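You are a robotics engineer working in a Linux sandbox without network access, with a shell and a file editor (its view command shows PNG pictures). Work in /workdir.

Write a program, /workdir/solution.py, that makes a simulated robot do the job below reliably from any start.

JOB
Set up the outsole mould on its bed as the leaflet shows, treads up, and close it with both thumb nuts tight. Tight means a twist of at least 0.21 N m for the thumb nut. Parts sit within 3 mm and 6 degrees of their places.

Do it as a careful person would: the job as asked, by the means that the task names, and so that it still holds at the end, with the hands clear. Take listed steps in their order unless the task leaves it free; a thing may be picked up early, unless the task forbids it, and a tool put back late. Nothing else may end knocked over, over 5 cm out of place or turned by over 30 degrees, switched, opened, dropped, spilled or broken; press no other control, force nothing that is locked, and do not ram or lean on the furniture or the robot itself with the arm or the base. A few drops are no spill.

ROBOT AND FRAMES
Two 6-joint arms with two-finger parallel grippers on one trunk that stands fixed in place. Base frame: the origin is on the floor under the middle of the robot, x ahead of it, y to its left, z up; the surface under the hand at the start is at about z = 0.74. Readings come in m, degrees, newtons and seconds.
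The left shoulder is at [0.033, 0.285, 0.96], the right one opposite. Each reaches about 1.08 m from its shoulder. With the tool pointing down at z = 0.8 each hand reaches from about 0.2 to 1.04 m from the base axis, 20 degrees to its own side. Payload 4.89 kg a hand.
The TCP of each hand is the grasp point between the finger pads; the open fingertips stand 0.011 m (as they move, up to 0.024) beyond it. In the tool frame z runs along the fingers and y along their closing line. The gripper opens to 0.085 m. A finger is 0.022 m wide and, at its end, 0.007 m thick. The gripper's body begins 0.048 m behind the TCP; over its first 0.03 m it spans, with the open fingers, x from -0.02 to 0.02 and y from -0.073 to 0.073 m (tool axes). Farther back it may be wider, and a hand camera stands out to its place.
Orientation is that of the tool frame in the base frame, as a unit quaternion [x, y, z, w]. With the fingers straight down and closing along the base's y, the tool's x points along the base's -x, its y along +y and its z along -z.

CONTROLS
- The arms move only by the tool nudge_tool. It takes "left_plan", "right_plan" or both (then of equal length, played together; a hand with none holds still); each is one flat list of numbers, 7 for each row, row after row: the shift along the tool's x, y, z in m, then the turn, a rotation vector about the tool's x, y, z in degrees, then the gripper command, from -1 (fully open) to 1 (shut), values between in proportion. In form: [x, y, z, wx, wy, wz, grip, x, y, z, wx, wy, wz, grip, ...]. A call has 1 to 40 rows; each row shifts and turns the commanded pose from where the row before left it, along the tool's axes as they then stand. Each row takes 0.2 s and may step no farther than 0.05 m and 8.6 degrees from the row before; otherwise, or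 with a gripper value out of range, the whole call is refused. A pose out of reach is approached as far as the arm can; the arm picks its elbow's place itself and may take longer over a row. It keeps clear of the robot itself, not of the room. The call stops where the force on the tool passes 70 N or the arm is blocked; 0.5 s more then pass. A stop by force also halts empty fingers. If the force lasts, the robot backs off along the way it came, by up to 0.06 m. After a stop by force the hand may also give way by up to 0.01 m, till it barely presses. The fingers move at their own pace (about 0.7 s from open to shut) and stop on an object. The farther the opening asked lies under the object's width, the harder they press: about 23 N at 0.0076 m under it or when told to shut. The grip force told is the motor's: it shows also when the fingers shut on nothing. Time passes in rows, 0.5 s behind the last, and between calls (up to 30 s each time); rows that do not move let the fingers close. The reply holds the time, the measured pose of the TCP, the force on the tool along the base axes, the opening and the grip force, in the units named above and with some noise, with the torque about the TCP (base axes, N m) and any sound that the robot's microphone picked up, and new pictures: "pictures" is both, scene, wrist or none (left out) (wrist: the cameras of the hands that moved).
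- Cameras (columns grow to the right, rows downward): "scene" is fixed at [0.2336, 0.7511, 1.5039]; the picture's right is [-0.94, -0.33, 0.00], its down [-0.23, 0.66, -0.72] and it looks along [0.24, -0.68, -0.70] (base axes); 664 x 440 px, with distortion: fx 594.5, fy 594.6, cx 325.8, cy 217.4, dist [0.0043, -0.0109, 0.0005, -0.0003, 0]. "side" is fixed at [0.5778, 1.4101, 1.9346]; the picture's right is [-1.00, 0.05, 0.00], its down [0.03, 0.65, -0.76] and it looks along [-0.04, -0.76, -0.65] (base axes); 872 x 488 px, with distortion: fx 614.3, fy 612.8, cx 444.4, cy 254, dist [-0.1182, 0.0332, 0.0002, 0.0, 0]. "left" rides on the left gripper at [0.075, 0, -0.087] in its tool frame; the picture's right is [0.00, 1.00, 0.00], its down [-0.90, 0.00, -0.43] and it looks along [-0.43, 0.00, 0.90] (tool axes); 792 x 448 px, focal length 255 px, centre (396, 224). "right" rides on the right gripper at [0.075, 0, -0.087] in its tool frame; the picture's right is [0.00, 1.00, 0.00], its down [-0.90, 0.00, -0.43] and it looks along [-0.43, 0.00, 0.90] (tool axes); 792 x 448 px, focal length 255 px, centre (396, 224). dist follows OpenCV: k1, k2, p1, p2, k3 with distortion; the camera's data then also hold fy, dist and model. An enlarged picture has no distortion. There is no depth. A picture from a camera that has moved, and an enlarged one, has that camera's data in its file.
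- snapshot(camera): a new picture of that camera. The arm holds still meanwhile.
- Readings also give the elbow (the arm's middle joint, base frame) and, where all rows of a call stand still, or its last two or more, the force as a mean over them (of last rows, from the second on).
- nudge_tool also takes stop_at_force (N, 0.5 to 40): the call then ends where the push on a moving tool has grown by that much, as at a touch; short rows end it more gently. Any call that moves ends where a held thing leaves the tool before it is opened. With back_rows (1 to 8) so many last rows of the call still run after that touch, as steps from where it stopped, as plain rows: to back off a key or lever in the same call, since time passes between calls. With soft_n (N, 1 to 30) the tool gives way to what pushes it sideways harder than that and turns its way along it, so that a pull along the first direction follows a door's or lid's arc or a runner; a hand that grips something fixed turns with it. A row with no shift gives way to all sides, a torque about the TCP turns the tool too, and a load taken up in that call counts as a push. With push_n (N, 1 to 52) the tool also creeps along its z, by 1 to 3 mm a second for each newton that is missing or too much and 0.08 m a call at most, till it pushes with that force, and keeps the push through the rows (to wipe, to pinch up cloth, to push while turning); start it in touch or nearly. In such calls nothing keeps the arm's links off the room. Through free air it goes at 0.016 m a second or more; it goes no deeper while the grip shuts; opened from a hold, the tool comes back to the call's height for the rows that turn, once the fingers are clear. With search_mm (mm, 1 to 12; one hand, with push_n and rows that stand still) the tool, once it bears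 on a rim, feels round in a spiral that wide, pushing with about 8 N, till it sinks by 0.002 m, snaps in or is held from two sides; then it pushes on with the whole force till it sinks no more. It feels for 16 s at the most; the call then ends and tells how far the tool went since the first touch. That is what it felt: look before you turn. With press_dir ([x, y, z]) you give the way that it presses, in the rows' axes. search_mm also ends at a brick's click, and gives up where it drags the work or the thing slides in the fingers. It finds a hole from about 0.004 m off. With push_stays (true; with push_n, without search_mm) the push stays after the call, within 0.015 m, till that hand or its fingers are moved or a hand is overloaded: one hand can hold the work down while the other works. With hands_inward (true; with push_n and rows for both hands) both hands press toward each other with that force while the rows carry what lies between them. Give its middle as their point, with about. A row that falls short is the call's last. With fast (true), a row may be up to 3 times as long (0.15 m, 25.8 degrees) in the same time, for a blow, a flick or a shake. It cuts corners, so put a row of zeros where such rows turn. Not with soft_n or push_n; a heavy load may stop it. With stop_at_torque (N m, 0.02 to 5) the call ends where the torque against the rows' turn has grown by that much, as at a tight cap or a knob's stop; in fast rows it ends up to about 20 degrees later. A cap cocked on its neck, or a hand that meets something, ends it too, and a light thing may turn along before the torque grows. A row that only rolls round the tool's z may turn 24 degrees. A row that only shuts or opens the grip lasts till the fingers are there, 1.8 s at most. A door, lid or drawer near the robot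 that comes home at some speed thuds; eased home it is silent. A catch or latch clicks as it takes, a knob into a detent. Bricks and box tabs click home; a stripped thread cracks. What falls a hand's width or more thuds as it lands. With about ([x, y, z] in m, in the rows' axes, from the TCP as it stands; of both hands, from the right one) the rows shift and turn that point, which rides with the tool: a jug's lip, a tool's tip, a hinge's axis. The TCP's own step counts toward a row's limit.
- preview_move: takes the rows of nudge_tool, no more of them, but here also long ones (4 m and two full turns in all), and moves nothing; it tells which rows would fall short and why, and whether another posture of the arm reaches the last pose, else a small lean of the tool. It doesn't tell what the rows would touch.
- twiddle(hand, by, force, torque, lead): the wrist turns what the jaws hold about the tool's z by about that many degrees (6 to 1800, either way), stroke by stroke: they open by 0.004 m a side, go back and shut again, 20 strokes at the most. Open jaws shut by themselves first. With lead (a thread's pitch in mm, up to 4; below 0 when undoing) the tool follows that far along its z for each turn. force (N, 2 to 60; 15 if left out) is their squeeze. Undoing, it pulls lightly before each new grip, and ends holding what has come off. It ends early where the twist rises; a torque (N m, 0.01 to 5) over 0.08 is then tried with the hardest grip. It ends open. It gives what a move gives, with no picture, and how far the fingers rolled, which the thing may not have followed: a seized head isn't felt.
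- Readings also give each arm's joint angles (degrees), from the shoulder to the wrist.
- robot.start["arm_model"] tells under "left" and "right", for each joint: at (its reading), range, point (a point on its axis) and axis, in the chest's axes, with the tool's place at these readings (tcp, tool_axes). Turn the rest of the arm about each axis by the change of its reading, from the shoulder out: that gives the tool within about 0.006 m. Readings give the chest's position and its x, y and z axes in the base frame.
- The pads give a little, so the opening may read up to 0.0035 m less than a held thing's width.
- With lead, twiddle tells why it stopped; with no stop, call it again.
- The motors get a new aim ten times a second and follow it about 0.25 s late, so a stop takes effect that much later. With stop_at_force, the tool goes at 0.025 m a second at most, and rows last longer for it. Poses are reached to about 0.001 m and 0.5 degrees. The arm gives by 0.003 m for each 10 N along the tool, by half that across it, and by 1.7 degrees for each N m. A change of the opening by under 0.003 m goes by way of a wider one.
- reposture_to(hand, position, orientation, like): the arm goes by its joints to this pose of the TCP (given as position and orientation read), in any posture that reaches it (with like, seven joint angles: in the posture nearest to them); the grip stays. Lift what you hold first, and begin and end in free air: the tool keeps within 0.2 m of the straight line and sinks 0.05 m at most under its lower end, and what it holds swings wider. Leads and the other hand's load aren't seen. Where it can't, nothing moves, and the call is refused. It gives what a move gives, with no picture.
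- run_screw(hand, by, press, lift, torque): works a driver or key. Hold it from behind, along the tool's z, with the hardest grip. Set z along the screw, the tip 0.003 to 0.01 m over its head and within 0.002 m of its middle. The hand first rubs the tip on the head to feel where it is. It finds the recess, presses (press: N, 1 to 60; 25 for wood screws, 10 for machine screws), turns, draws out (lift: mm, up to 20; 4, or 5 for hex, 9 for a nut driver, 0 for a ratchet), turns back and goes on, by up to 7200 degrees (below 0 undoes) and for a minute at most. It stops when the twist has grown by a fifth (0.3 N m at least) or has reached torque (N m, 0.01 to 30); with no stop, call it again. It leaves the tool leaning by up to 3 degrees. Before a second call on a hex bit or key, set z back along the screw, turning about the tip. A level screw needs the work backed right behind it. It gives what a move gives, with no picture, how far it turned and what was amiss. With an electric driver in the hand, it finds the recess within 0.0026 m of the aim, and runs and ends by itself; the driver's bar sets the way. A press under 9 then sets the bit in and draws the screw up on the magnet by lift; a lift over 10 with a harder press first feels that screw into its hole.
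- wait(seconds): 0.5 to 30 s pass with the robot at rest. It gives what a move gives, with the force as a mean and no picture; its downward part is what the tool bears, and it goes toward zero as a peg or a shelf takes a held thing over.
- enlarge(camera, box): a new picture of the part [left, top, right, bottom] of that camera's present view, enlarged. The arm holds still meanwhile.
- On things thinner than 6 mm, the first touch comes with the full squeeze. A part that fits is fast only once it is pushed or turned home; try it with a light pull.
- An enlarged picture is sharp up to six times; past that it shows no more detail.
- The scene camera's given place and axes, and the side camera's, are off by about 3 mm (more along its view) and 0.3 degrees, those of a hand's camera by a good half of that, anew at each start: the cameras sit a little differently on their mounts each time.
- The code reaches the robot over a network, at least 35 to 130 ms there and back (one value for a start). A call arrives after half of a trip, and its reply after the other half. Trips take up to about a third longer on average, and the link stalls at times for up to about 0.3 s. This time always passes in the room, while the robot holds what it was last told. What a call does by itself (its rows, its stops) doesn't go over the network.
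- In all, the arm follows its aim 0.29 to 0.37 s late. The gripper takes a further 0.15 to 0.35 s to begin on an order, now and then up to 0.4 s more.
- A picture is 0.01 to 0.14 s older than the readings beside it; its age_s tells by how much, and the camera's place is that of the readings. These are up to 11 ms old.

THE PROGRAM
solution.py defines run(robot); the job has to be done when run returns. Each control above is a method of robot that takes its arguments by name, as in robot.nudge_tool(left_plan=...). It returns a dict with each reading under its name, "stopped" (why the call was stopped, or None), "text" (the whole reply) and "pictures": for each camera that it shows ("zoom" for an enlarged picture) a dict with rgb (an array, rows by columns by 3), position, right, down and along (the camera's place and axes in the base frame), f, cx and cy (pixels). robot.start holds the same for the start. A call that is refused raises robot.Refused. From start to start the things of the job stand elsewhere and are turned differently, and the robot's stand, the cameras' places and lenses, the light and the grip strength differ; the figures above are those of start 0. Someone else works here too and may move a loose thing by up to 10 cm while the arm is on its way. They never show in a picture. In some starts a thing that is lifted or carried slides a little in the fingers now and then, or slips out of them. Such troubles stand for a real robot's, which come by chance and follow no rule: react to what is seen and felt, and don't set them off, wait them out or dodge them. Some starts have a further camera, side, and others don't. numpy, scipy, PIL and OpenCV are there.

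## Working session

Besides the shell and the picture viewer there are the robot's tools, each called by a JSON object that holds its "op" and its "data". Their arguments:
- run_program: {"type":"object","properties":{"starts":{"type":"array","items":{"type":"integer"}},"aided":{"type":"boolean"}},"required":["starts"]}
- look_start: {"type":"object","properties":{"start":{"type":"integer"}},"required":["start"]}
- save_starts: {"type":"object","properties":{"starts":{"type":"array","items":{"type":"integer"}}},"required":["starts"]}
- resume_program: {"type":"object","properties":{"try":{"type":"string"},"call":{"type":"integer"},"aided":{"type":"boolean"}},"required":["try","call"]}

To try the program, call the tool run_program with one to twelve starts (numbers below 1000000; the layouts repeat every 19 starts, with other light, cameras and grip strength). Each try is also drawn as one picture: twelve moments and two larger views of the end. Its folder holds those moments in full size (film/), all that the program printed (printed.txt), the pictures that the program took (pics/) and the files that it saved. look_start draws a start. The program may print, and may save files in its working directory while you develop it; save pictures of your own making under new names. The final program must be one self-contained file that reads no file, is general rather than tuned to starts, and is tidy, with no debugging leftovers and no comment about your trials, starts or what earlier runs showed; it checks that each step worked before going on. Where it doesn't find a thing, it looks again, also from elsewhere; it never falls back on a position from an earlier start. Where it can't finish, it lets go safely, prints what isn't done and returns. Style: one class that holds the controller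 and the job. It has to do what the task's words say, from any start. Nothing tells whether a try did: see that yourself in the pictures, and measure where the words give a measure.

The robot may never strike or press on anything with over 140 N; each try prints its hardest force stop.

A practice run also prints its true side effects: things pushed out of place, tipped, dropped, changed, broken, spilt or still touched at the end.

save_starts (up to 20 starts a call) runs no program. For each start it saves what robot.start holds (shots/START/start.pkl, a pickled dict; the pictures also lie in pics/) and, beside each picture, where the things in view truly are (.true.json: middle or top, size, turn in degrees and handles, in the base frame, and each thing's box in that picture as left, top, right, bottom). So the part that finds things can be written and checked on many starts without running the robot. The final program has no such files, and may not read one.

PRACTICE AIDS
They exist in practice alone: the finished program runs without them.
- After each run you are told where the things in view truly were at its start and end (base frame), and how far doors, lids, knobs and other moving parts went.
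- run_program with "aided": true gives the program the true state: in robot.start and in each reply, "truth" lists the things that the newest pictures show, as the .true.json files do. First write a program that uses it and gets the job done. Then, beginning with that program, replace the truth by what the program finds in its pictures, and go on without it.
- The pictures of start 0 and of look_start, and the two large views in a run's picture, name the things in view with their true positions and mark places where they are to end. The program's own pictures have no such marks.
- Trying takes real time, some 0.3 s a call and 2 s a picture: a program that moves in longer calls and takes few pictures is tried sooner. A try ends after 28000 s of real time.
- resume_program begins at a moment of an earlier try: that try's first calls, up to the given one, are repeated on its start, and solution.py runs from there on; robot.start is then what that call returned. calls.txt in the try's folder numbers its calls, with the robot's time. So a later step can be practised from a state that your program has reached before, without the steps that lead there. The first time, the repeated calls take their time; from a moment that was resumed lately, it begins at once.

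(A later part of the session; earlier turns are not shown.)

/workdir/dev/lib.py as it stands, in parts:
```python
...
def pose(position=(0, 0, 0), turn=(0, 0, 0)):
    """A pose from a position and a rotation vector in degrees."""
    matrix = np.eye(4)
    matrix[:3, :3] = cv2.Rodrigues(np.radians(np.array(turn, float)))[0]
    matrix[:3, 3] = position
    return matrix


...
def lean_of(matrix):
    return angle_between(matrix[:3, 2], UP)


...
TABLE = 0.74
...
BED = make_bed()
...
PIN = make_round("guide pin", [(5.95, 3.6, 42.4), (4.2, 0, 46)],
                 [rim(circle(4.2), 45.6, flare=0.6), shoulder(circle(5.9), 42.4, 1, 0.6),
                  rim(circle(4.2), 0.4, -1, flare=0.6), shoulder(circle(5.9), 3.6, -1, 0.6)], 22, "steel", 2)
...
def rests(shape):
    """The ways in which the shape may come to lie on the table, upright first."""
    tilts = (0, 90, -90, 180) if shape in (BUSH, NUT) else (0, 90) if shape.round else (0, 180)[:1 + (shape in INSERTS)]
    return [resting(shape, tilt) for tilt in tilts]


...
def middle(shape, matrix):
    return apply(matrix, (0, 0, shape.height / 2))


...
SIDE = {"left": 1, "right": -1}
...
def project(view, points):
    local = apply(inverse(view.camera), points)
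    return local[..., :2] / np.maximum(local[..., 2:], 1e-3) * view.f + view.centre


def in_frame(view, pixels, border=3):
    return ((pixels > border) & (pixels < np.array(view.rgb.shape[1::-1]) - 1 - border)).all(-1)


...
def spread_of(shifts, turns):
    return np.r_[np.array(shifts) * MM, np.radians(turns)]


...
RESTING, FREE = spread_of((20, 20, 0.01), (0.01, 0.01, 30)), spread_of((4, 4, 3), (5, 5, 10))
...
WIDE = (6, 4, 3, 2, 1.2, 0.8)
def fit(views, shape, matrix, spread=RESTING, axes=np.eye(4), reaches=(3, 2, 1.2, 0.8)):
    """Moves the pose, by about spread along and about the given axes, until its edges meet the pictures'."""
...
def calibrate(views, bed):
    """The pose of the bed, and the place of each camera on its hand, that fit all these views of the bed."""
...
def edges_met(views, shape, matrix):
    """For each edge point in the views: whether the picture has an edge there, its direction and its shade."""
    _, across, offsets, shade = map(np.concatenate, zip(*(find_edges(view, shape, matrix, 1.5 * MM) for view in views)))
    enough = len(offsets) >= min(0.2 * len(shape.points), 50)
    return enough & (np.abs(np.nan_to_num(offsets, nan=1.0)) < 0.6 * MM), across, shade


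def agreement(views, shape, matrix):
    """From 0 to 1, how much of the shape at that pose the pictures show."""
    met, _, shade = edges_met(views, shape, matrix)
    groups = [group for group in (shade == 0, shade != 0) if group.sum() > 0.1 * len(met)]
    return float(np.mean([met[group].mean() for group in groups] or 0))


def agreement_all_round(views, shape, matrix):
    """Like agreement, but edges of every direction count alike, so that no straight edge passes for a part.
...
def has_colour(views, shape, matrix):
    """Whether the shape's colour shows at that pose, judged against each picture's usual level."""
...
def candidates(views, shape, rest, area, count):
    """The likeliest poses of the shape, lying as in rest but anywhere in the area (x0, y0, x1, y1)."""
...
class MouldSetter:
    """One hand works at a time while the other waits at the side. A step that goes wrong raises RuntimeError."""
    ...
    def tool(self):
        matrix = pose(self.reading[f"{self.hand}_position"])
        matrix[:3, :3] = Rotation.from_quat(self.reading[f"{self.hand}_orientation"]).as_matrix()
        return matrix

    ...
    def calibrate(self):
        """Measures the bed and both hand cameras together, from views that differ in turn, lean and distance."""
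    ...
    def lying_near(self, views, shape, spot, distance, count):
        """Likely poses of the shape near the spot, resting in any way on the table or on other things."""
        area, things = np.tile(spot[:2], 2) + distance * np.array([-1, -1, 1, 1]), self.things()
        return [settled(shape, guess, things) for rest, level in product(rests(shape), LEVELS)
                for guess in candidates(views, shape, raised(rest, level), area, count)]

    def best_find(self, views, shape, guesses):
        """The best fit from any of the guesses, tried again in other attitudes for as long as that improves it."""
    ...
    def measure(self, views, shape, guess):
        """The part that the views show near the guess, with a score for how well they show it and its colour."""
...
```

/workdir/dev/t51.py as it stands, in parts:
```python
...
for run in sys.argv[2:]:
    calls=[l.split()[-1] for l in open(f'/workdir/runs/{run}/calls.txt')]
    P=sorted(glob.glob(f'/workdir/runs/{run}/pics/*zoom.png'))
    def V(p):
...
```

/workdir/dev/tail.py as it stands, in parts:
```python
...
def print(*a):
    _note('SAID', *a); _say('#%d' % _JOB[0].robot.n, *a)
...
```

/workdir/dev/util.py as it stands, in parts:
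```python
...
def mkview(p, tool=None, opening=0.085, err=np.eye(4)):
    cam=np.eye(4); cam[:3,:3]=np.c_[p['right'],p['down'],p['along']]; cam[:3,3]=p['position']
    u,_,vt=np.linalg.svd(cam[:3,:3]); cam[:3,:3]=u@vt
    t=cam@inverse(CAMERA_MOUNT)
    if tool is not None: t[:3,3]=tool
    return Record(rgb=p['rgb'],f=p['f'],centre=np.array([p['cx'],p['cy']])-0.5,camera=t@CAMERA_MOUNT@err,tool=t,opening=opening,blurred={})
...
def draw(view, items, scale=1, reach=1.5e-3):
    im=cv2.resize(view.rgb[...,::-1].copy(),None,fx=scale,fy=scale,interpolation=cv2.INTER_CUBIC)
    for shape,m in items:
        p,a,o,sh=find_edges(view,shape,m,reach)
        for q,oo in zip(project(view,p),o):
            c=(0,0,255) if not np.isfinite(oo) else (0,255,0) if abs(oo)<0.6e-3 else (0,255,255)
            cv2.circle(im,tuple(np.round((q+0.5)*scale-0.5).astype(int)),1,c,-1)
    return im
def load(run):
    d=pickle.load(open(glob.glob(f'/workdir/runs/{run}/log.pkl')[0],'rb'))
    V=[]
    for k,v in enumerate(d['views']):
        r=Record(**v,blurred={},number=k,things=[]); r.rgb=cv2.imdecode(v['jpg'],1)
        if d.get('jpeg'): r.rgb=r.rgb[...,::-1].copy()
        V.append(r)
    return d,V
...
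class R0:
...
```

View /tmp/a.png

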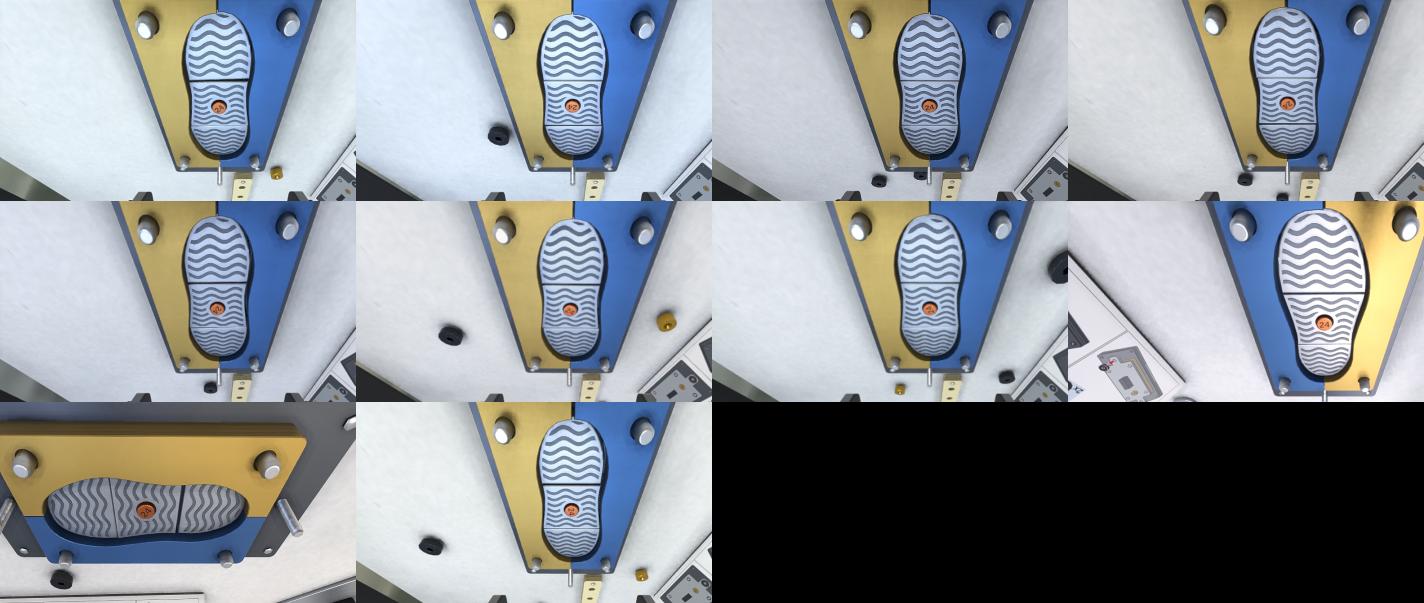

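{"op": "run_program", "data": {"starts": [1010,1011,1012,1013,1014,1015,1016,1017,1018,1019]}}

```text
start 1010: the program ran to its end; ended at 1388 s after 491 calls; force stops 0; side effects: none; picture: runs/023_start1010/film.png
truly, at the start (base frame, m): heel tread insert middle [0.775, 0.038, 0.748], turned -109.0 degrees; arch tread insert middle [0.538, -0.219, 0.748], turned 9.0 degrees; toe tread insert middle [0.743, -0.303, 0.748], turned 45.0 degrees; size button middle [0.614, -0.231, 0.75], turned -83.0 degrees; guide pin middle [0.799, -0.422, 0.763], turned 157.0 degrees; guide pin middle [0.733, -0.13, 0.763], turned -120.0 degrees; guide pin middle [0.697, -0.474, 0.763], turned 17.0 degrees; guide pin middle [0.768, -0.233, 0.763], turned -69.0 degrees; side ring middle [0.457, 0.195, 0.75], turned 144.0 degrees; side ring middle [0.697, 0.279, 0.75], turned -103.0 degrees; mould lid middle [0.839, 0.324, 0.757], turned -90.0 degrees; sprue bush middle [0.509, -0.147, 0.749], turned -67.0 degrees; thumb nut middle [0.44, -0.058, 0.748], turned -61.0 degrees; thumb nut middle [0.504, -0.5, 0.748], turned 97.0 degrees; trial outsole middle [0.916, -0.389, 0.744], turned -4.0 degrees; trial outsole middle [0.916, -0.489, 0.744], turned 5.0 degrees
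truly, at the end (base frame, m): heel tread insert middle [0.62, 0.055, 0.767], turned -90.0 degrees; arch tread insert middle [0.621, 0.002, 0.767], turned -90.0 degrees; toe tread insert middle [0.62, -0.055, 0.767], turned -90.0 degrees; size button middle [0.62, 0.002, 0.769], turned -109.0 degrees; guide pin middle [0.573, 0.078, 0.776], turned -111.0 degrees; guide pin middle [0.667, 0.078, 0.776], turned -104.0 degrees; guide pin middle [0.573, -0.078, 0.776], turned 107.0 degrees; guide pin middle [0.667, -0.078, 0.776], turned -101.0 degrees; side ring middle [0.589, 0.0, 0.775], turned -90.0 degrees; side ring middle [0.651, 0.0, 0.775], turned -90.0 degrees; mould lid middle [0.62, 0.0, 0.801], turned -90.0 degrees; sprue bush middle [0.62, 0.059, 0.795], turned -51.0 degrees; thumb nut middle [0.62, 0.118, 0.8], turned -65.0 degrees; thumb nut middle [0.62, -0.118, 0.8], turned 132.0 degrees; heel pod middle [0.545, 0.58, 0.747], turned -90.0 degrees; heel pod middle [0.55, 0.64, 0.747], turned -90.0 degrees
Looking again: the heel insert is not between the fingers.
Looking again: the toe insert slipped out of the fingers.
The mould is set up and closed.

start 1011: the program ran to its end; ended at 1501 s after 532 calls; force stops 0; side effects: none; picture: runs/023_start1011/film.png
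truly, at the start (base frame, m): heel tread insert middle [0.615, -0.045, 0.748], turned 104.0 degrees; arch tread insert middle [0.543, -0.288, 0.748], turned 11.0 degrees; toe tread insert middle [0.729, -0.378, 0.748], turned -120.0 degrees; size button middle [0.871, -0.041, 0.75], turned 5.0 degrees; guide pin middle [0.876, -0.335, 0.763], turned -14.0 degrees; guide pin middle [0.895, -0.133, 0.763], turned 39.0 degrees; guide pin middle [0.668, -0.273, 0.763], turned 164.0 degrees; guide pin middle [0.859, -0.48, 0.763], turned 83.0 degrees; side ring middle [0.588, 0.264, 0.75], turned -156.0 degrees; side ring middle [0.796, 0.306, 0.75], turned -99.0 degrees; mould lid middle [1.016, 0.357, 0.757], turned 38.0 degrees; sprue bush middle [0.613, -0.258, 0.749], turned -66.0 degrees; thumb nut middle [0.627, -0.404, 0.748], turned 162.0 degrees; thumb nut middle [0.702, -0.499, 0.748], turned 138.0 degrees
truly, at the end (base frame, m): heel tread insert middle [0.77, 0.056, 0.767], turned -90.0 degrees; arch tread insert middle [0.77, 0.001, 0.767], turned -90.0 degrees; toe tread insert middle [0.771, -0.055, 0.767], turned -90.0 degrees; size button middle [0.77, 0.001, 0.769], turned 4.0 degrees; guide pin middle [0.817, -0.078, 0.776], turned -44.0 degrees; guide pin middle [0.723, 0.078, 0.776], turned 23.0 degrees; guide pin middle [0.817, 0.078, 0.776], turned -166.0 degrees; guide pin middle [0.723, -0.078, 0.776], turned -132.0 degrees; side ring middle [0.739, 0.0, 0.775], turned -90.0 degrees; side ring middle [0.801, 0.0, 0.775], turned -90.0 degrees; mould lid middle [0.771, 0.001, 0.801], turned -90.0 degrees; sprue bush middle [0.771, 0.06, 0.795], turned -36.0 degrees; thumb nut middle [0.77, 0.118, 0.8], turned -151.0 degrees; thumb nut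 middle [0.77, -0.118, 0.8], turned 163.0 degrees
Looking again: the guide pin slipped out of the fingers.
Looking again: the blue side ring slipped out of the fingers.
The mould is set up and closed.

start 1012: the program ran to its end; ended at 1713 s after 811 calls; force stops 0; side effects: none; picture: runs/023_start1012/film.png
truly, at the start (base frame, m): heel tread insert middle [0.467, -0.078, 0.748], turned 160.0 degrees; arch tread insert middle [0.483, -0.511, 0.748], turned 21.0 degrees; toe tread insert middle [0.37, -0.19, 0.748], turned -58.0 degrees; size button middle [0.722, -0.384, 0.75], turned -171.0 degrees; guide pin middle [0.639, -0.322, 0.763], turned 19.0 degrees; guide pin middle [0.69, -0.209, 0.763], turned 89.0 degrees; guide pin middle [0.785, -0.396, 0.763], turned 4.0 degrees; guide pin middle [0.785, -0.267, 0.763], turned -74.0 degrees; side ring middle [0.385, 0.293, 0.75], turned -66.0 degrees; side ring middle [0.607, 0.233, 0.75], turned 92.0 degrees; mould lid middle [0.834, 0.262, 0.757], turned 46.0 degrees; sprue bush middle [0.726, -0.343, 0.749], turned 98.0 degrees; thumb nut middle [0.512, -0.181, 0.748], turned -107.0 degrees; thumb nut middle [0.547, -0.331, 0.748], turned -65.0 degrees; leaflet middle [0.913, -0.118, 0.873], turned -90.0 degrees
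truly, at the end (base frame, m): heel tread insert middle [0.62, 0.006, 0.767], turned -90.0 degrees; arch tread insert middle [0.621, -0.048, 0.767], turned -90.0 degrees; toe tread insert middle [0.621, -0.105, 0.767], turned -90.0 degrees; size button middle [0.621, -0.048, 0.769], turned -94.0 degrees; guide pin middle [0.667, 0.028, 0.776], turned 79.0 degrees; guide pin middle [0.667, -0.128, 0.776], turned -31.0 degrees; guide pin middle [0.755, -0.074, 0.746], turned 30.0 degrees; guide pin middle [0.573, 0.028, 0.776], turned 130.0 degrees; side ring middle [0.385, 0.293, 0.75], turned -66.0 degrees; side ring middle [0.607, 0.233, 0.75], turned 92.0 degrees; mould lid middle [0.834, 0.262, 0.757], turned 46.0 degrees; sprue bush middle [0.726, -0.343, 0.749], turned 98.0 degrees; thumb nut middle [0.512, -0.181, 0.748], turned -107.0 degrees; thumb nut middle [0.547, -0.331, 0.748], turned -65.0 degrees; heel pod middle [0.545, 0.53, 0.747], turned -90.0 degrees; heel pod middle [0.55, 0.59, 0.747], turned -90.0 degrees
Looking again: the guide pin slipped out of the fingers.
Looking again: the guide pin slipped out of the fingers.
Looking again: the guide pin was not found.
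Looking again: the guide pin slipped out of the fingers.
Looking again: the guide pin was not found.
Looking again: the guide pin was not found.
Looking again: the guide pin was not found.
Looking again: the guide pin was not found.
Stopping: the guide pin was not found.
Not done: the guide pin is not in its place; the blue side ring is not in its place; the yellow side ring is not in its place; the lid is not in its place; the sprue bush is not in its place; the thumb nut is not in its place; the thumb nut is not in its place; the thumb nuts are not tight.

start 1013: the program ran to its end; ended at 1213 s after 427 calls; force stops 0; side effects: none; picture: runs/023_start1013/film.png
truly, at the start (base frame, m): heel tread insert middle [0.822, -0.475, 0.748], turned 84.0 degrees; arch tread insert middle [0.508, -0.23, 0.748], turned -88.0 degrees; toe tread insert middle [0.526, -0.127, 0.748], turned 134.0 degrees; size button middle [0.672, -0.21, 0.75], turned -97.0 degrees; guide pin middle [0.769, -0.039, 0.763], turned 7.0 degrees; guide pin middle [0.846, -0.125, 0.763], turned -42.0 degrees; guide pin middle [0.769, -0.009, 0.763], turned 9.0 degrees; guide pin middle [0.587, -0.304, 0.763], turned 145.0 degrees; side ring middle [0.5, 0.247, 0.75], turned -80.0 degrees; side ring middle [0.695, 0.317, 0.75], turned -108.0 degrees; mould lid middle [0.896, 0.323, 0.757], turned -110.0 degrees; sprue bush middle [0.782, -0.177, 0.749], turned -49.0 degrees; thumb nut middle [0.761, 0.107, 0.748], turned -178.0 degrees; thumb nut middle [0.637, -0.335, 0.748], turned 124.0 degrees; trial outsole middle [0.966, -0.389, 0.744], turned -4.0 degrees; light module middle [0.665, 0.565, 0.747], turned -82.0 degrees
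truly, at the end (base frame, m): heel tread insert middle [0.67, 0.056, 0.767], turned -90.0 degrees; arch tread insert middle [0.671, 0.001, 0.767], turned -90.0 degrees; toe tread insert middle [0.671, -0.055, 0.767], turned -90.0 degrees; size button middle [0.671, 0.001, 0.769], turned -73.0 degrees; guide pin middle [0.623, 0.078, 0.776], turned 23.0 degrees; guide pin middle [0.623, -0.078, 0.776], turned -27.0 degrees; guide pin middle [0.717, -0.078, 0.776], turned -19.0 degrees; guide pin middle [0.717, 0.078, 0.776], turned 175.0 degrees; side ring middle [0.638, 0.0, 0.775], turned -90.0 degrees; side ring middle [0.701, 0.0, 0.775], turned -90.0 degrees; mould lid middle [0.67, 0.001, 0.801], turned -90.0 degrees; sprue bush middle [0.67, 0.061, 0.795], turned -34.0 degrees; thumb nut middle [0.67, -0.118, 0.8], turned 124.0 degrees; thumb nut middle [0.67, 0.118, 0.8], turned 97.0 degrees; heel pod middle [0.595, 0.58, 0.747], turned -90.0 degrees; heel pod middle [0.6, 0.64, 0.747], turned -90.0 degrees
Looking again: the sprue bush slipped out of the fingers.
The mould is set up and closed.

start 1014: the program ran to its end; ended at 1216 s after 394 calls; force stops 0; side effects: none; picture: runs/023_start1014/film.png
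truly, at the start (base frame, m): heel tread insert middle [0.583, 0.073, 0.748], turned -15.0 degrees; arch tread insert middle [0.731, -0.277, 0.748], turned 73.0 degrees; toe tread insert middle [0.659, -0.037, 0.748], turned -47.0 degrees; size button middle [0.631, -0.422, 0.75], turned -122.0 degrees; guide pin middle [0.588, -0.272, 0.763], turned -44.0 degrees; guide pin middle [0.869, -0.022, 0.763], turned -78.0 degrees; guide pin middle [0.661, -0.155, 0.763], turned 109.0 degrees; guide pin middle [0.883, -0.289, 0.763], turned 129.0 degrees; side ring middle [0.532, 0.363, 0.75], turned -102.0 degrees; side ring middle [0.699, 0.228, 0.75], turned -117.0 degrees; mould lid middle [1.0, 0.378, 0.757], turned 130.0 degrees; sprue bush middle [0.934, -0.161, 0.749], turned 16.0 degrees; thumb nut middle [0.601, -0.159, 0.748], turned 64.0 degrees; thumb nut middle [0.888, -0.354, 0.748], turned -126.0 degrees
truly, at the end (base frame, m): heel tread insert middle [0.77, 0.056, 0.767], turned -90.0 degrees; arch tread insert middle [0.77, 0.0, 0.767], turned -90.0 degrees; toe tread insert middle [0.771, -0.055, 0.767], turned -90.0 degrees; size button middle [0.769, 0.0, 0.769], turned -80.0 degrees; guide pin middle [0.723, 0.079, 0.776], turned -31.0 degrees; guide pin middle [0.723, -0.078, 0.776], turned -63.0 degrees; guide pin middle [0.817, 0.078, 0.776], turned 140.0 degrees; guide pin middle [0.817, -0.078, 0.776], turned 114.0 degrees; side ring middle [0.739, 0.001, 0.775], turned -90.0 degrees; side ring middle [0.802, 0.001, 0.775], turned -90.0 degrees; mould lid middle [0.771, 0.0, 0.801], turned -90.0 degrees; sprue bush middle [0.771, 0.06, 0.795], turned 31.0 degrees; thumb nut middle [0.77, 0.118, 0.8], turned 21.0 degrees; thumb nut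 middle [0.77, -0.118, 0.8], turned -134.0 degrees
The mould is set up and closed.

start 1015: the program ran to its end; ended at 1804 s after 568 calls; force stops 0; side effects: none; picture: runs/023_start1015/film.png
truly, at the start (base frame, m): heel tread insert middle [0.415, -0.462, 0.748], turned 31.0 degrees; arch tread insert middle [0.703, -0.098, 0.748], turned 140.0 degrees; toe tread insert middle [0.644, -0.507, 0.748], turned 72.0 degrees; size button middle [0.469, -0.194, 0.75], turned -131.0 degrees; guide pin middle [0.463, -0.244, 0.763], turned -159.0 degrees; guide pin middle [0.445, 0.023, 0.763], turned -105.0 degrees; guide pin middle [0.56, -0.188, 0.763], turned -137.0 degrees; guide pin middle [0.561, -0.249, 0.763], turned 20.0 degrees; side ring middle [0.445, 0.18, 0.75], turned 2.0 degrees; side ring middle [0.658, 0.376, 0.75], turned -92.0 degrees; mould lid middle [0.807, 0.359, 0.757], turned 106.0 degrees; sprue bush middle [0.343, -0.071, 0.749], turned 54.0 degrees; thumb nut middle [0.415, -0.031, 0.748], turned -19.0 degrees; thumb nut middle [0.69, -0.278, 0.748], turned 90.0 degrees
truly, at the end (base frame, m): heel tread insert middle [0.57, 0.055, 0.767], turned -90.0 degrees; arch tread insert middle [0.571, 0.0, 0.767], turned -90.0 degrees; toe tread insert middle [0.571, -0.055, 0.767], turned -90.0 degrees; size button middle [0.571, 0.0, 0.769], turned -135.0 degrees; guide pin middle [0.523, -0.078, 0.776], turned -128.0 degrees; guide pin middle [0.523, 0.078, 0.776], turned -134.0 degrees; guide pin middle [0.617, -0.078, 0.776], turned -168.0 degrees; guide pin middle [0.617, 0.078, 0.776], turned 52.0 degrees; side ring middle [0.538, -0.001, 0.775], turned -90.0 degrees; side ring middle [0.601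, -0.001, 0.775], turned -90.0 degrees; mould lid middle [0.57, 0.0, 0.801], turned -90.0 degrees; sprue bush middle [0.57, 0.059, 0.795], turned 70.0 degrees; thumb nut middle [0.57, 0.118, 0.8], turned -39.0 degrees; thumb nut middle [0.57, -0.118, 0.8], turned 83.0 degrees; heel pod middle [0.495, 0.58, 0.747], turned -90.0 degrees; light module middle [0.565, 0.565, 0.747], turned -82.0 degrees
Looking again: the heel insert is not between the fingers.
Looking again: the thumb nuts do not get tight.
The mould is set up and closed.

start 1016: the program ran to its end; ended at 1265 s after 441 calls; force stops 0; side effects: none; picture: runs/023_start1016/film.png
truly, at the start (base frame, m): heel tread insert middle [0.472, -0.145, 0.748], turned -55.0 degrees; arch tread insert middle [0.632, -0.25, 0.748], turned -62.0 degrees; toe tread insert middle [0.466, -0.305, 0.748], turned -119.0 degrees; size button middle [0.587, -0.358, 0.75], turned -121.0 degrees; guide pin middle [0.795, -0.075, 0.763], turned 52.0 degrees; guide pin middle [0.824, -0.163, 0.763], turned -147.0 degrees; guide pin middle [0.853, -0.37, 0.763], turned -18.0 degrees; guide pin middle [0.778, -0.208, 0.763], turned -120.0 degrees; side ring middle [0.576, 0.412, 0.75], turned -38.0 degrees; side ring middle [0.755, 0.314, 0.75], turned 77.0 degrees; mould lid middle [0.956, 0.309, 0.757], turned 112.0 degrees; sprue bush middle [0.558, -0.231, 0.749], turned 151.0 degrees; thumb nut middle [0.659, -0.481, 0.748], turned 87.0 degrees; thumb nut middle [0.77, -0.321, 0.748], turned 88.0 degrees
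truly, at the end (base frame, m): heel tread insert middle [0.67, 0.055, 0.767], turned -90.0 degrees; arch tread insert middle [0.671, 0.001, 0.767], turned -90.0 degrees; toe tread insert middle [0.67, -0.055, 0.767], turned -90.0 degrees; size button middle [0.671, 0.001, 0.769], turned -73.0 degrees; guide pin middle [0.717, 0.078, 0.776], turned 67.0 degrees; guide pin middle [0.717, -0.078, 0.776], turned -178.0 degrees; guide pin middle [0.623, -0.078, 0.776], turned -48.0 degrees; guide pin middle [0.623, 0.078, 0.776], turned -104.0 degrees; side ring middle [0.639, -0.001, 0.775], turned -90.0 degrees; side ring middle [0.702, 0.0, 0.775], turned -90.0 degrees; mould lid middle [0.67, 0.0, 0.801], turned -90.0 degrees; sprue bush middle [0.671, 0.06, 0.795], turned -180.0 degrees; thumb nut middle [0.67, -0.118, 0.8], turned 122.0 degrees; thumb nut middle [0.67, 0.118, 0.8], turned 93.0 degrees; heel pod middle [0.595, 0.58, 0.747], turned -90.0 degrees; heel pod middle [0.6, 0.64, 0.747], turned -90.0 degrees
Looking again: the fingers met something on their way to the heel insert.
The mould is set up and closed.

start 1017: the program ran to its end; ended at 1122 s after 381 calls; force stops 0; side effects: none; picture: runs/023_start1017/film.png
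truly, at the start (base frame, m): heel tread insert middle [0.749, 0.078, 0.748], turned 148.0 degrees; arch tread insert middle [0.399, -0.068, 0.748], turned -48.0 degrees; toe tread insert middle [0.721, -0.454, 0.748], turned 151.0 degrees; size button middle [0.544, -0.407, 0.75], turned -128.0 degrees; guide pin middle [0.643, 0.166, 0.763], turned -172.0 degrees; guide pin middle [0.496, -0.377, 0.763], turned 29.0 degrees; guide pin middle [0.482, -0.172, 0.763], turned 138.0 degrees; guide pin middle [0.742, -0.235, 0.763], turned 79.0 degrees; side ring middle [0.364, 0.19, 0.75], turned 130.0 degrees; side ring middle [0.558, 0.256, 0.75], turned -84.0 degrees; mould lid middle [0.792, 0.278, 0.757], turned -172.0 degrees; sprue bush middle [0.527, -0.303, 0.749], turned -174.0 degrees; thumb nut middle [0.53, -0.128, 0.748], turned 13.0 degrees; thumb nut middle [0.76, -0.282, 0.748], turned 62.0 degrees
truly, at the end (base frame, m): heel tread insert middle [0.62, 0.056, 0.767], turned -90.0 degrees; arch tread insert middle [0.621, 0.002, 0.767], turned -90.0 degrees; toe tread insert middle [0.621, -0.055, 0.767], turned -90.0 degrees; size button middle [0.621, 0.002, 0.769], turned -83.0 degrees; guide pin middle [0.573, 0.078, 0.776], turned 98.0 degrees; guide pin middle [0.573, -0.078, 0.776], turned 59.0 degrees; guide pin middle [0.667, 0.078, 0.776], turned 152.0 degrees; guide pin middle [0.667, -0.078, 0.776], turned 50.0 degrees; side ring middle [0.589, 0.001, 0.775], turned -90.0 degrees; side ring middle [0.651, 0.0, 0.775], turned -90.0 degrees; mould lid middle [0.621, 0.0, 0.801], turned -90.0 degrees; sprue bush middle [0.621, 0.06, 0.795], turned -144.0 degrees; thumb nut middle [0.62, -0.118, 0.8], turned 29.0 degrees; thumb nut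 middle [0.62, 0.118, 0.8], turned 31.0 degrees; heel pod middle [0.545, 0.58, 0.747], turned -90.0 degrees; heel pod middle [0.55, 0.64, 0.747], turned -90.0 degrees
The mould is set up and closed.

start 1018: the program ran to its end; ended at 1080 s after 379 calls; force stops 0; side effects: none; picture: runs/023_start1018/film.png
truly, at the start (base frame, m): heel tread insert middle [0.477, -0.285, 0.748], turned 69.0 degrees; arch tread insert middle [0.48, -0.452, 0.748], turned -57.0 degrees; toe tread insert middle [0.358, -0.394, 0.748], turned -57.0 degrees; size button middle [0.4, -0.259, 0.75], turned 180.0 degrees; guide pin middle [0.369, -0.1, 0.763], turned -142.0 degrees; guide pin middle [0.539, -0.273, 0.763], turned -147.0 degrees; guide pin middle [0.711, -0.327, 0.763], turned -120.0 degrees; guide pin middle [0.644, -0.31, 0.763], turned -156.0 degrees; side ring middle [0.492, 0.318, 0.75], turned -91.0 degrees; side ring middle [0.625, 0.252, 0.75], turned -89.0 degrees; mould lid middle [0.825, 0.258, 0.757], turned -14.0 degrees; sprue bush middle [0.41, -0.059, 0.749], turned 93.0 degrees; thumb nut middle [0.692, -0.059, 0.748], turned -118.0 degrees; thumb nut middle [0.562, -0.171, 0.748], turned 71.0 degrees; leaflet middle [0.865, -0.06, 0.873], turned -90.0 degrees; trial outsole middle [0.866, -0.389, 0.744], turned -4.0 degrees
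truly, at the end (base frame, m): heel tread insert middle [0.57, 0.056, 0.767], turned -90.0 degrees; arch tread insert middle [0.571, 0.001, 0.767], turned -90.0 degrees; toe tread insert middle [0.571, -0.055, 0.767], turned -90.0 degrees; size button middle [0.571, 0.001, 0.769], turned -150.0 degrees; guide pin middle [0.617, 0.078, 0.776], turned -143.0 degrees; guide pin middle [0.617, -0.078, 0.776], turned -176.0 degrees; guide pin middle [0.523, 0.078, 0.776], turned -121.0 degrees; guide pin middle [0.523, -0.078, 0.776], turned -126.0 degrees; side ring middle [0.538, 0.0, 0.775], turned -90.0 degrees; side ring middle [0.601, 0.0, 0.775], turned -90.0 degrees; mould lid middle [0.57, 0.0, 0.801], turned -90.0 degrees; sprue bush middle [0.57, 0.061, 0.795], turned 108.0 degrees; thumb nut middle [0.57, 0.118, 0.8], turned -152.0 degrees; thumb nut middle [0.57, -0.118, 0.8], turned 91.0 degrees; heel pod middle [0.495, 0.58, 0.747], turned -90.0 degrees; light module middle [0.565, 0.565, 0.747], turned -82.0 degrees
The mould is set up and closed.

start 1019: the program ran to its end; ended at 1944 s after 728 calls; force stops 0; side effects: none; picture: runs/023_start1019/film.png
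truly, at the start (base frame, m): heel tread insert middle [0.75, -0.489, 0.748], turned 52.0 degrees; arch tread insert middle [0.469, -0.099, 0.748], turned -173.0 degrees; toe tread insert middle [0.788, -0.059, 0.748], turned 0.0 degrees; size button middle [0.432, -0.381, 0.75], turned -3.0 degrees; guide pin middle [0.643, -0.191, 0.763], turned 155.0 degrees; guide pin middle [0.817, -0.363, 0.763], turned -6.0 degrees; guide pin middle [0.604, -0.16, 0.763], turned 129.0 degrees; guide pin middle [0.529, -0.193, 0.763], turned -120.0 degrees; side ring middle [0.453, 0.267, 0.75], turned 84.0 degrees; side ring middle [0.59, 0.287, 0.75], turned 106.0 degrees; mould lid middle [0.891, 0.297, 0.757], turned 163.0 degrees; sprue bush middle [0.775, -0.172, 0.749], turned 141.0 degrees; thumb nut middle [0.772, 0.124, 0.748], turned -15.0 degrees; thumb nut middle [0.632, -0.379, 0.748], turned -166.0 degrees
truly, at the end (base frame, m): heel tread insert middle [0.67, 0.055, 0.767], turned -90.0 degrees; arch tread insert middle [0.67, 0.002, 0.767], turned -90.0 degrees; toe tread insert middle [0.671, -0.055, 0.767], turned -90.0 degrees; size button middle [0.671, 0.002, 0.769], turned 40.0 degrees; guide pin middle [0.717, -0.078, 0.776], turned 115.0 degrees; guide pin middle [0.623, 0.078, 0.776], turned 11.0 degrees; guide pin middle [0.623, -0.078, 0.776], turned 56.0 degrees; guide pin middle [0.717, 0.078, 0.776], turned -101.0 degrees; side ring middle [0.64, 0.001, 0.775], turned -90.0 degrees; side ring middle [0.701, 0.0, 0.775], turned -90.0 degrees; mould lid middle [0.67, 0.0, 0.801], turned -90.0 degrees; sprue bush middle [0.67, 0.06, 0.795], turned 155.0 degrees; thumb nut middle [0.67, 0.118, 0.8], turned -89.0 degrees; thumb nut middle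 [0.67, -0.118, 0.8], turned -144.0 degrees; heel pod middle [0.595, 0.58, 0.747], turned -90.0 degrees; heel pod middle [0.6, 0.64, 0.747], turned -90.0 degrees
Looking again: the heel insert slipped out of the fingers.
Looking again: the toe insert is not between the fingers.
Looking again: the arch insert slipped out of the fingers.
Looking again: the yellow side ring does not go down into its place.
Looking again: the lid slipped out of the fingers.
Looking again: the thumb nut slipped out of the fingers.
The mould is set up and closed.
```

```bash
cd /workdir/dev; export PYTHONPATH=.:$PYTHONPATH; cat > t52.py <<'E'
from util import *
import sys
from PIL import Image
run=sys.argv[1]; c=np.array([float(x) for x in sys.argv[2:5]]); first=int(sys.argv[5])
P=sorted(glob.glob(f'/workdir/runs/{run}/pics/*zoom.png')); ims=[]
for p in P:
    n=int(p[-12:-9])
    if n<first: continue
    j=json.load(open(p[:-3]+'json')); j['rgb']=np.array(Image.open(p).convert('RGB')); v=mkview(j)
    px=project(v,c[None])[0]
    if not in_frame(v,px,10): continue
    s=v.f/np.linalg.norm(c-v.camera[:3,3])*0.045
    M=np.array([[80/s,0,80-px[0]*80/s],[0,80/s,80-px[1]*80/s]])
    im=cv2.warpAffine(v.rgb[...,::-1].copy(),M,(160,160),flags=cv2.INTER_CUBIC); cv2.putText(im,'%d %.1f'%(n,s/45),(2,12),0,0.45,(0,0,255),1); ims.append(im)
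print(len(ims)); ims=ims[:60]
while len(ims)%10: ims.append(ims[0]*0)
cv2.imwrite('/tmp/a.png',np.vstack([np.hstack(ims[i:i+10]) for i in range(0,len(ims),10)]))
E
python3 t52.py 023_start1012 0.755 -0.074 0.746 330; head -c 400 ../runs/023_start1012/pics/008_zoom.json; echo; grep -n twiddle ../runs/023_start1015/calls.txt | awk '{printf "%s(%s) ", $1, $2}'
```

```text
53

373:373(852.6) 392:392(958.7) 402:402(1038.0) 412:412(1115.8) 424:424(1202.7) 436:436(1287.5) 448:448(1376.3) 460:460(1403.7) 472:472(1492.1) 484:484(1577.6) 530:530(1717.1) 542:542(1747.9) 554:554(1781.0) head: cannot open '../runs/023_start1012/pics/008_zoom.json' for reading: No such file or directory
```

View /tmp/a.png

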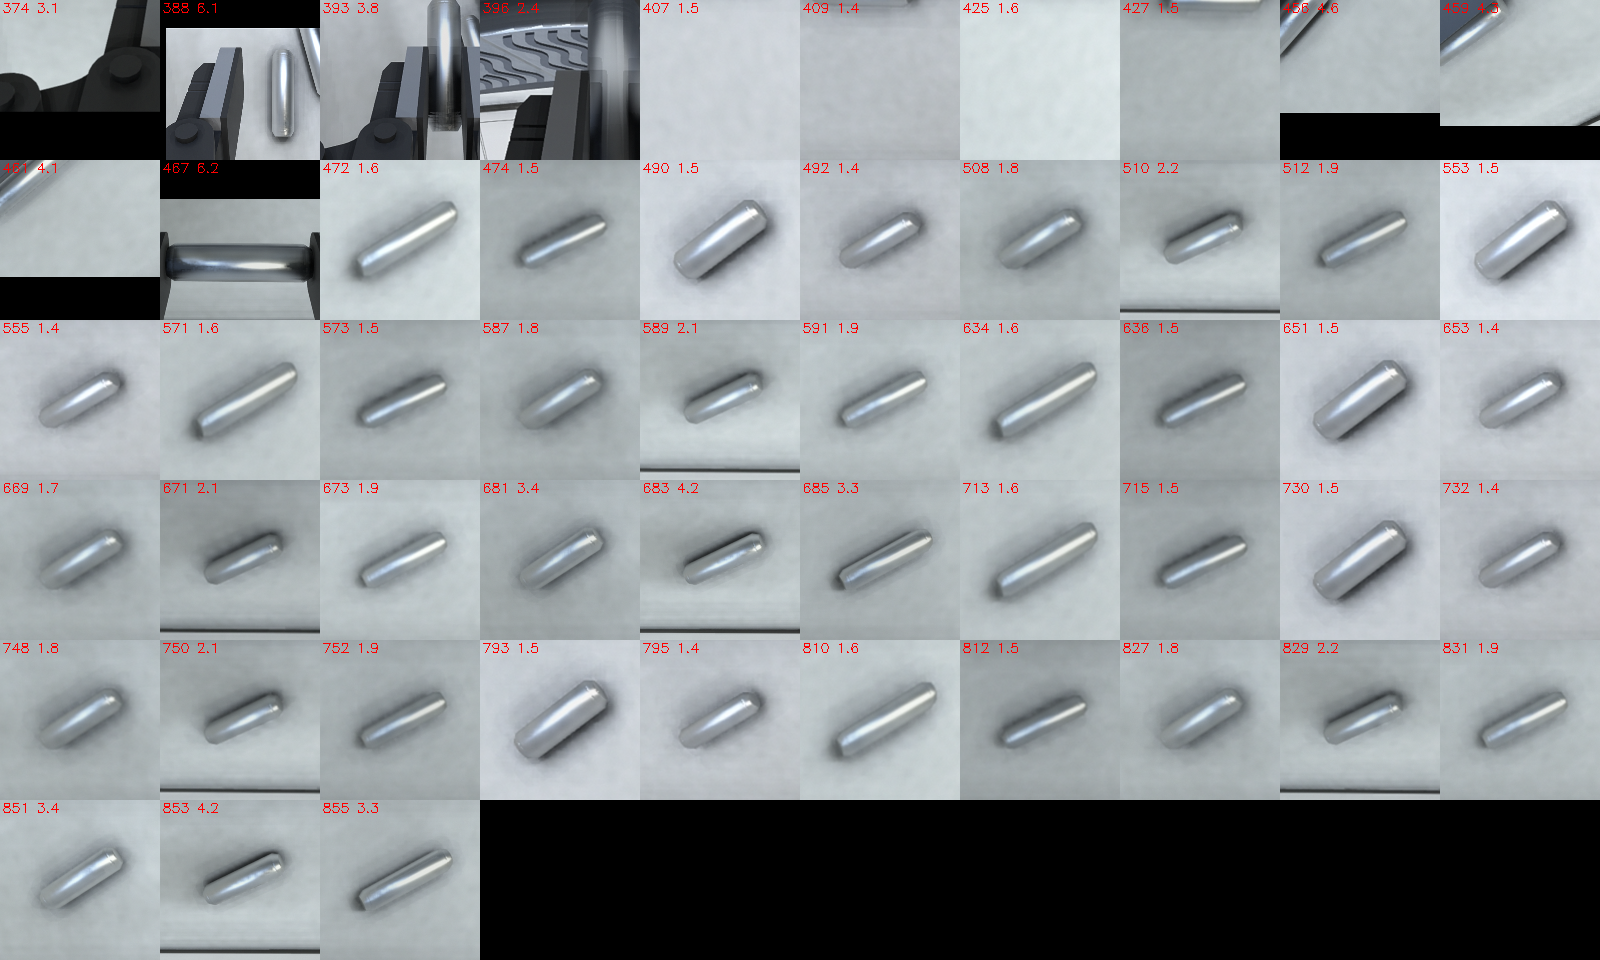

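```bash
cd /workdir/runs/023_start1012; ls pics | grep json | head -22 | tr '\n' ' '; echo; f=$(ls pics/*zoom.json | head -1); cat $f | tr -d '\n ' | cut -c1-420; echo; awk '{print $NF}' calls.txt | head -45 | cut -c1 | tr -d '\n'; echo; wc -l calls.txt; ls pics | grep -c zoom.png; grep -c enlarge calls.txt
```

```text
000_left.json 000_right.json 000_scene.json 000_side.json 004_zoom.json 006_zoom.json 009_zoom.json 011_zoom.json 014_zoom.json 016_zoom.json 019_zoom.json 021_zoom.json 025_zoom.json 028_zoom.json 030_zoom.json 033_zoom.json 035_zoom.json 038_zoom.json 040_zoom.json 044_zoom.json 047_zoom.json 049_zoom.json 
{"position":[0.5451,0.0298,1.1678],"right":[-0.0,1.0,-0.0005],"down":[0.9024,0.0003,0.431],"along":[0.431,-0.0004,-0.9024],"f":255.0,"cx":396.0,"cy":224.0,"age_s":0.032}

nnenenenenenenenennenenenenenenennenenenenene
811 calls.txt
350
350
```

```bash
cd /workdir/dev; export PYTHONPATH=.:$PYTHONPATH; cat > raw.py <<'E'
"""views of an unaided try from its saved pictures"""
from util import *
from PIL import Image
def rawviews(run):
    calls=[l.split()[-1] for l in open(f'/workdir/runs/{run}/calls.txt')]
    at=[k+1 for k,c in enumerate(calls) if c=='enlarge']
    P=sorted(glob.glob(f'/workdir/runs/{run}/pics/*zoom.png'),key=lambda p:int(p.split('/')[-1].split('_')[0]))
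    def V(k):
        p=P[k]; j=json.load(open(p[:-3]+'json')); j['rgb']=np.array(Image.open(p).convert('RGB')); v=mkview(j); v.things=[]; v.name=int(p.split('/')[-1].split('_')[0]); v.call=at[k]; return v
    v0=V(0); gs=[fit([v0],BED,g,spread_of((20,20,5),(0.01,0.01,30)),reaches=WIDE) for g in candidates([v0],BED,pose((0,0,TABLE)),(0.35,-0.35,1.0,0.35),3)]
    bed=max(gs,key=lambda g:agreement([v0],BED,g))
    gaps=[k for k in range(2,20) if at[k]-at[k-1]>2]
    cal=[V(k) for k in range(1,min(gaps[1],15))]
    for k,v in enumerate(cal,1): v.hand='left' if k<gaps[0] else 'right'
    cast=lambda v: np.diff(np.log(np.percentile(v.rgb[::8,::8],70,axis=(0,1))))
    casts={h:np.median([cast(v) for v in cal if v.hand==h],0) for h in SIDE}
    bed,mounts=calibrate(cal,bed)
    def get(name,hand=None):
        k=[int(p.split('/')[-1].split('_')[0]) for p in P].index(name); v=V(k)
        v.hand=hand or min(SIDE,key=lambda h:np.linalg.norm(cast(v)-casts[h])); v.camera=v.tool@mounts[v.hand]; return v
    return bed,mounts,get,[int(p.split('/')[-1].split('_')[0]) for p in P]
E
cat > t53.py <<'E'
from raw import *
bed,mounts,get,names=rawviews('023_start1012'); print(np.round(bed[:3,3]*1e3,1))
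m=pose((0.755,-0.074,0),(0,0,120))@pose((0,0.023,0))@rests(PIN)[1]
j=MouldSetter(R0); j.bed=bed; j.mounts=mounts
ims=[]
for grp in ([472,474,490,492],[472,474,490,492,508,510,512],[508,510,512],[681,683,685],[851,853,855]):
    vs=[get(n) for n in grp]
    c=candidates(vs,PIN,rests(PIN)[1],(0.25,-0.63,0.99,0.48),40)
    rank=[k for k,g in enumerate(c) if np.linalg.norm(middle(PIN,g)-(0.755,-0.074,0.746))<0.008]
    gs=candidates(vs,PIN,rests(PIN)[1],(0.73,-0.1,0.78,-0.05),4)
    f=j.best_find(vs,PIN,gs); f0=max((j.measure(vs,PIN,g) for g in gs),key=lambda f:f.score)
    met,ac,_=edges_met(vs,PIN,f.pose)
    print(grp,''.join(v.hand[0] for v in vs),rank,'%.2f %.2f agr %.2f'%(f0.score,f.score,agreement(vs,PIN,f.pose)),has_colour(vs,PIN,f.pose),np.round(middle(PIN,f.pose)*1e3,1),f.pose[:3,2],[round(agreement([v],PIN,f.pose),2) for v in vs])
    if grp[0] in (508,681):
        for v in vs:
            px=project(v,middle(PIN,f.pose)[None])[0]; s=v.f/np.linalg.norm(middle(PIN,f.pose)-v.camera[:3,3])*0.032
            im=draw(v,[(PIN,f.pose)],3); px=px*3; s*=3
            ims.append(cv2.warpAffine(im,np.array([[200/s,0,200-px[0]*200/s],[0,200/s,150-px[1]*200/s]]),(400,300)))
cv2.imwrite('/tmp/a.png',np.vstack([np.hstack(ims[:3]),np.hstack(ims[3:])]))
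E
python3 t53.py
```

```text
[620.2 -50.2 739.6]
[472, 474, 490, 492] rrll [20] 0.35 0.69 agr 0.75 True [755.1 -74.3 746. ] [ 0.5  -0.86  0.02] [0.77, 0.56, 0.91, 0.76]
[472, 474, 490, 492, 508, 510, 512] rrllrrr [20] 0.37 0.67 agr 0.73 True [755.  -74.  746.3] [ 0.5  -0.86  0.01] [0.78, 0.54, 0.91, 0.65, 0.68, 0.84, 0.72]
[508, 510, 512] rrr [0, 1] 0.35 0.59 agr 0.59 True [756.4 -73.9 744.4] [ 0.44 -0.89  0.07] [0.39, 0.85, 0.52]
[681, 683, 685] rrr [0, 1, 4] 0.43 0.72 agr 0.86 True [754.8 -74.  746.2] [ 0.5  -0.87  0.01] [0.78, 0.84, 0.95]
[851, 853, 855] rrr [0, 1, 14] 0.36 0.71 agr 0.87 True [754.8 -74.1 746.3] [-0.5   0.87  0.  ] [0.78, 0.88, 0.97]
```

View /tmp/a.png

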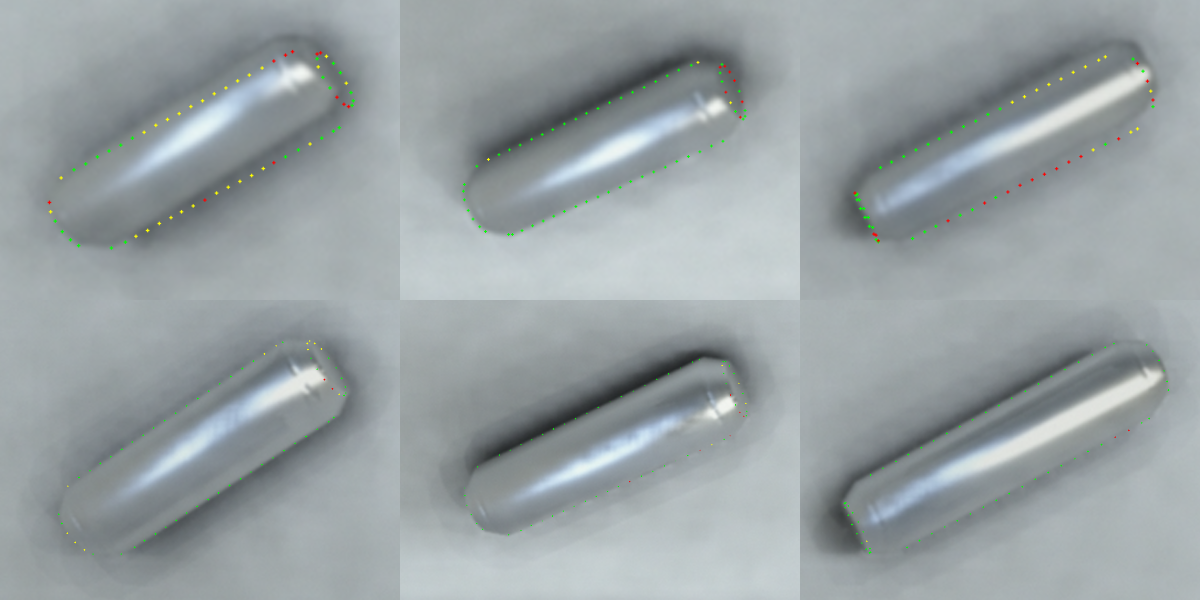

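```bash
cd /workdir/dev; export PYTHONPATH=.:$PYTHONPATH; cat > t54.py <<'E'
from raw import *
bed,mounts,get,names=rawviews('023_start1012')
j=MouldSetter(R0); j.bed=bed; j.mounts=mounts; c=np.array((0.755,-0.074,0.746))
for grp in ([681,683,685],[851,853,855],[472,474,490,492,508,510,512]):
    vs=[get(n) for n in grp]
    for dx in (0,0.004):
        gs=j.lying_near(vs,PIN,c+dx,0.025,2); t=time.time()
        f=j.best_find(vs,PIN,gs); print(grp[0],'%.2f'%f.score,np.round((middle(PIN,f.pose)-c)*1e3,1),'%.0f'%lean_of(f.pose),'%.1fs'%(time.time()-t))
    for g in gs[10:14]:
        out=[]
        for r in (WIDE[2:],WIDE[3:],WIDE[4:],(1.2,1.2,0.8,0.8)):
            f=fit(vs,PIN,g,FREE,reaches=r); out.append('%.2f %s'%(agreement_all_round(vs,PIN,f),np.round((middle(PIN,f)-c)*1e3).astype(int)))
        print('   ',np.round((middle(PIN,g)-c)*1e3,1),'%.0f %.2f'%(lean_of(g),agreement_all_round(vs,PIN,g)),*out)
E
python3 t54.py; ls /tmp/*.pkl | head -5; ls /workdir/cases* /tmp/case* 2>/dev/null | head -5; grep -l "case(" *.py
```

```text
681 0.72 [-0.2  0.1  0.2] 90 3.5s
681 0.72 [-0.2  0.1  0.2] 90 4.3s
    [ 1.3  4.  -0.2] 90 0.24 0.44 [ 2  2 -4] 0.34 [1 4 0] 0.29 [1 4 0] 0.34 [1 4 0]
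    [-5.6  0.5 -0.2] 90 0.32 0.27 [-6  0  1] 0.27 [-6  0  1] 0.34 [-6  0  0] 0.42 [-6  0  0]
    [-5.7 -4.5 -0.2] 90 0.17 0.34 [-5 -4 -1] 0.38 [-5 -3  0] 0.26 [-5 -4 -1] 0.40 [-5 -3 -1]
    [-4.7 -0.  -0.2] 90 0.35 0.33 [-4 -3  0] 0.27 [-6 -1  1] 0.39 [-5  0 -1] 0.42 [-5  0 -1]
851 0.51 [ 3.1  0.6 -4.2] 90 3.0s
851 0.71 [-0.2 -0.1  0.3] 90 4.8s
    [ 1.3  5.  -0.2] 90 0.23 0.47 [ 2  3 -4] 0.30 [1 5 0] 0.27 [1 5 0] 0.29 [0 5 0]
    [-5.6  0.5 -0.2] 90 0.34 0.22 [-6 -1  2] 0.34 [-6  0  0] 0.37 [-5  0 -1] 0.35 [-5  0 -2]
    [-4.7 -0.  -0.2] 90 0.36 0.35 [-3 -2  0] 0.44 [-5  0 -1] 0.43 [-4  0 -1] 0.44 [-5  0 -2]
    [-4.1 -2.6 -0.2] 90 0.14 0.40 [-2 -2 -1] 0.30 [-3 -2  0] 0.20 [-4 -2  0] 0.33 [-3 -2  0]
472 0.67 [ 0.  -0.   0.3] 89 7.3s
472 0.67 [ 0.  -0.   0.3] 89 7.9s
    [-16.8 -15.8  -0.2] 90 0.04 0.07 [-17 -16  -1] 0.08 [-17 -15  -1] 0.05 [-17 -15  -1] 0.05 [-17 -15   0]
    [ -4.7 -17.4  -0.2] 90 0.06 0.11 [ -2 -18  -2] 0.09 [ -4 -17  -1] 0.10 [ -5 -19  -1] 0.12 [ -5 -18  -2]
/tmp/fail_11_114.pkl
/tmp/fail_11_144.pkl
/tmp/fail_11_148.pkl
/tmp/fail_11_19.pkl
/tmp/fail_11_59.pkl
/tmp/cases:
014_start101_0299.pkl
014_start103_0089.pkl
014_start107_0140.pkl
014_start107_0257.pkl
t18.py
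t19.py
t20.py
t21.py
t29.py
t31.py
t33.py
t34.py
util.py
```

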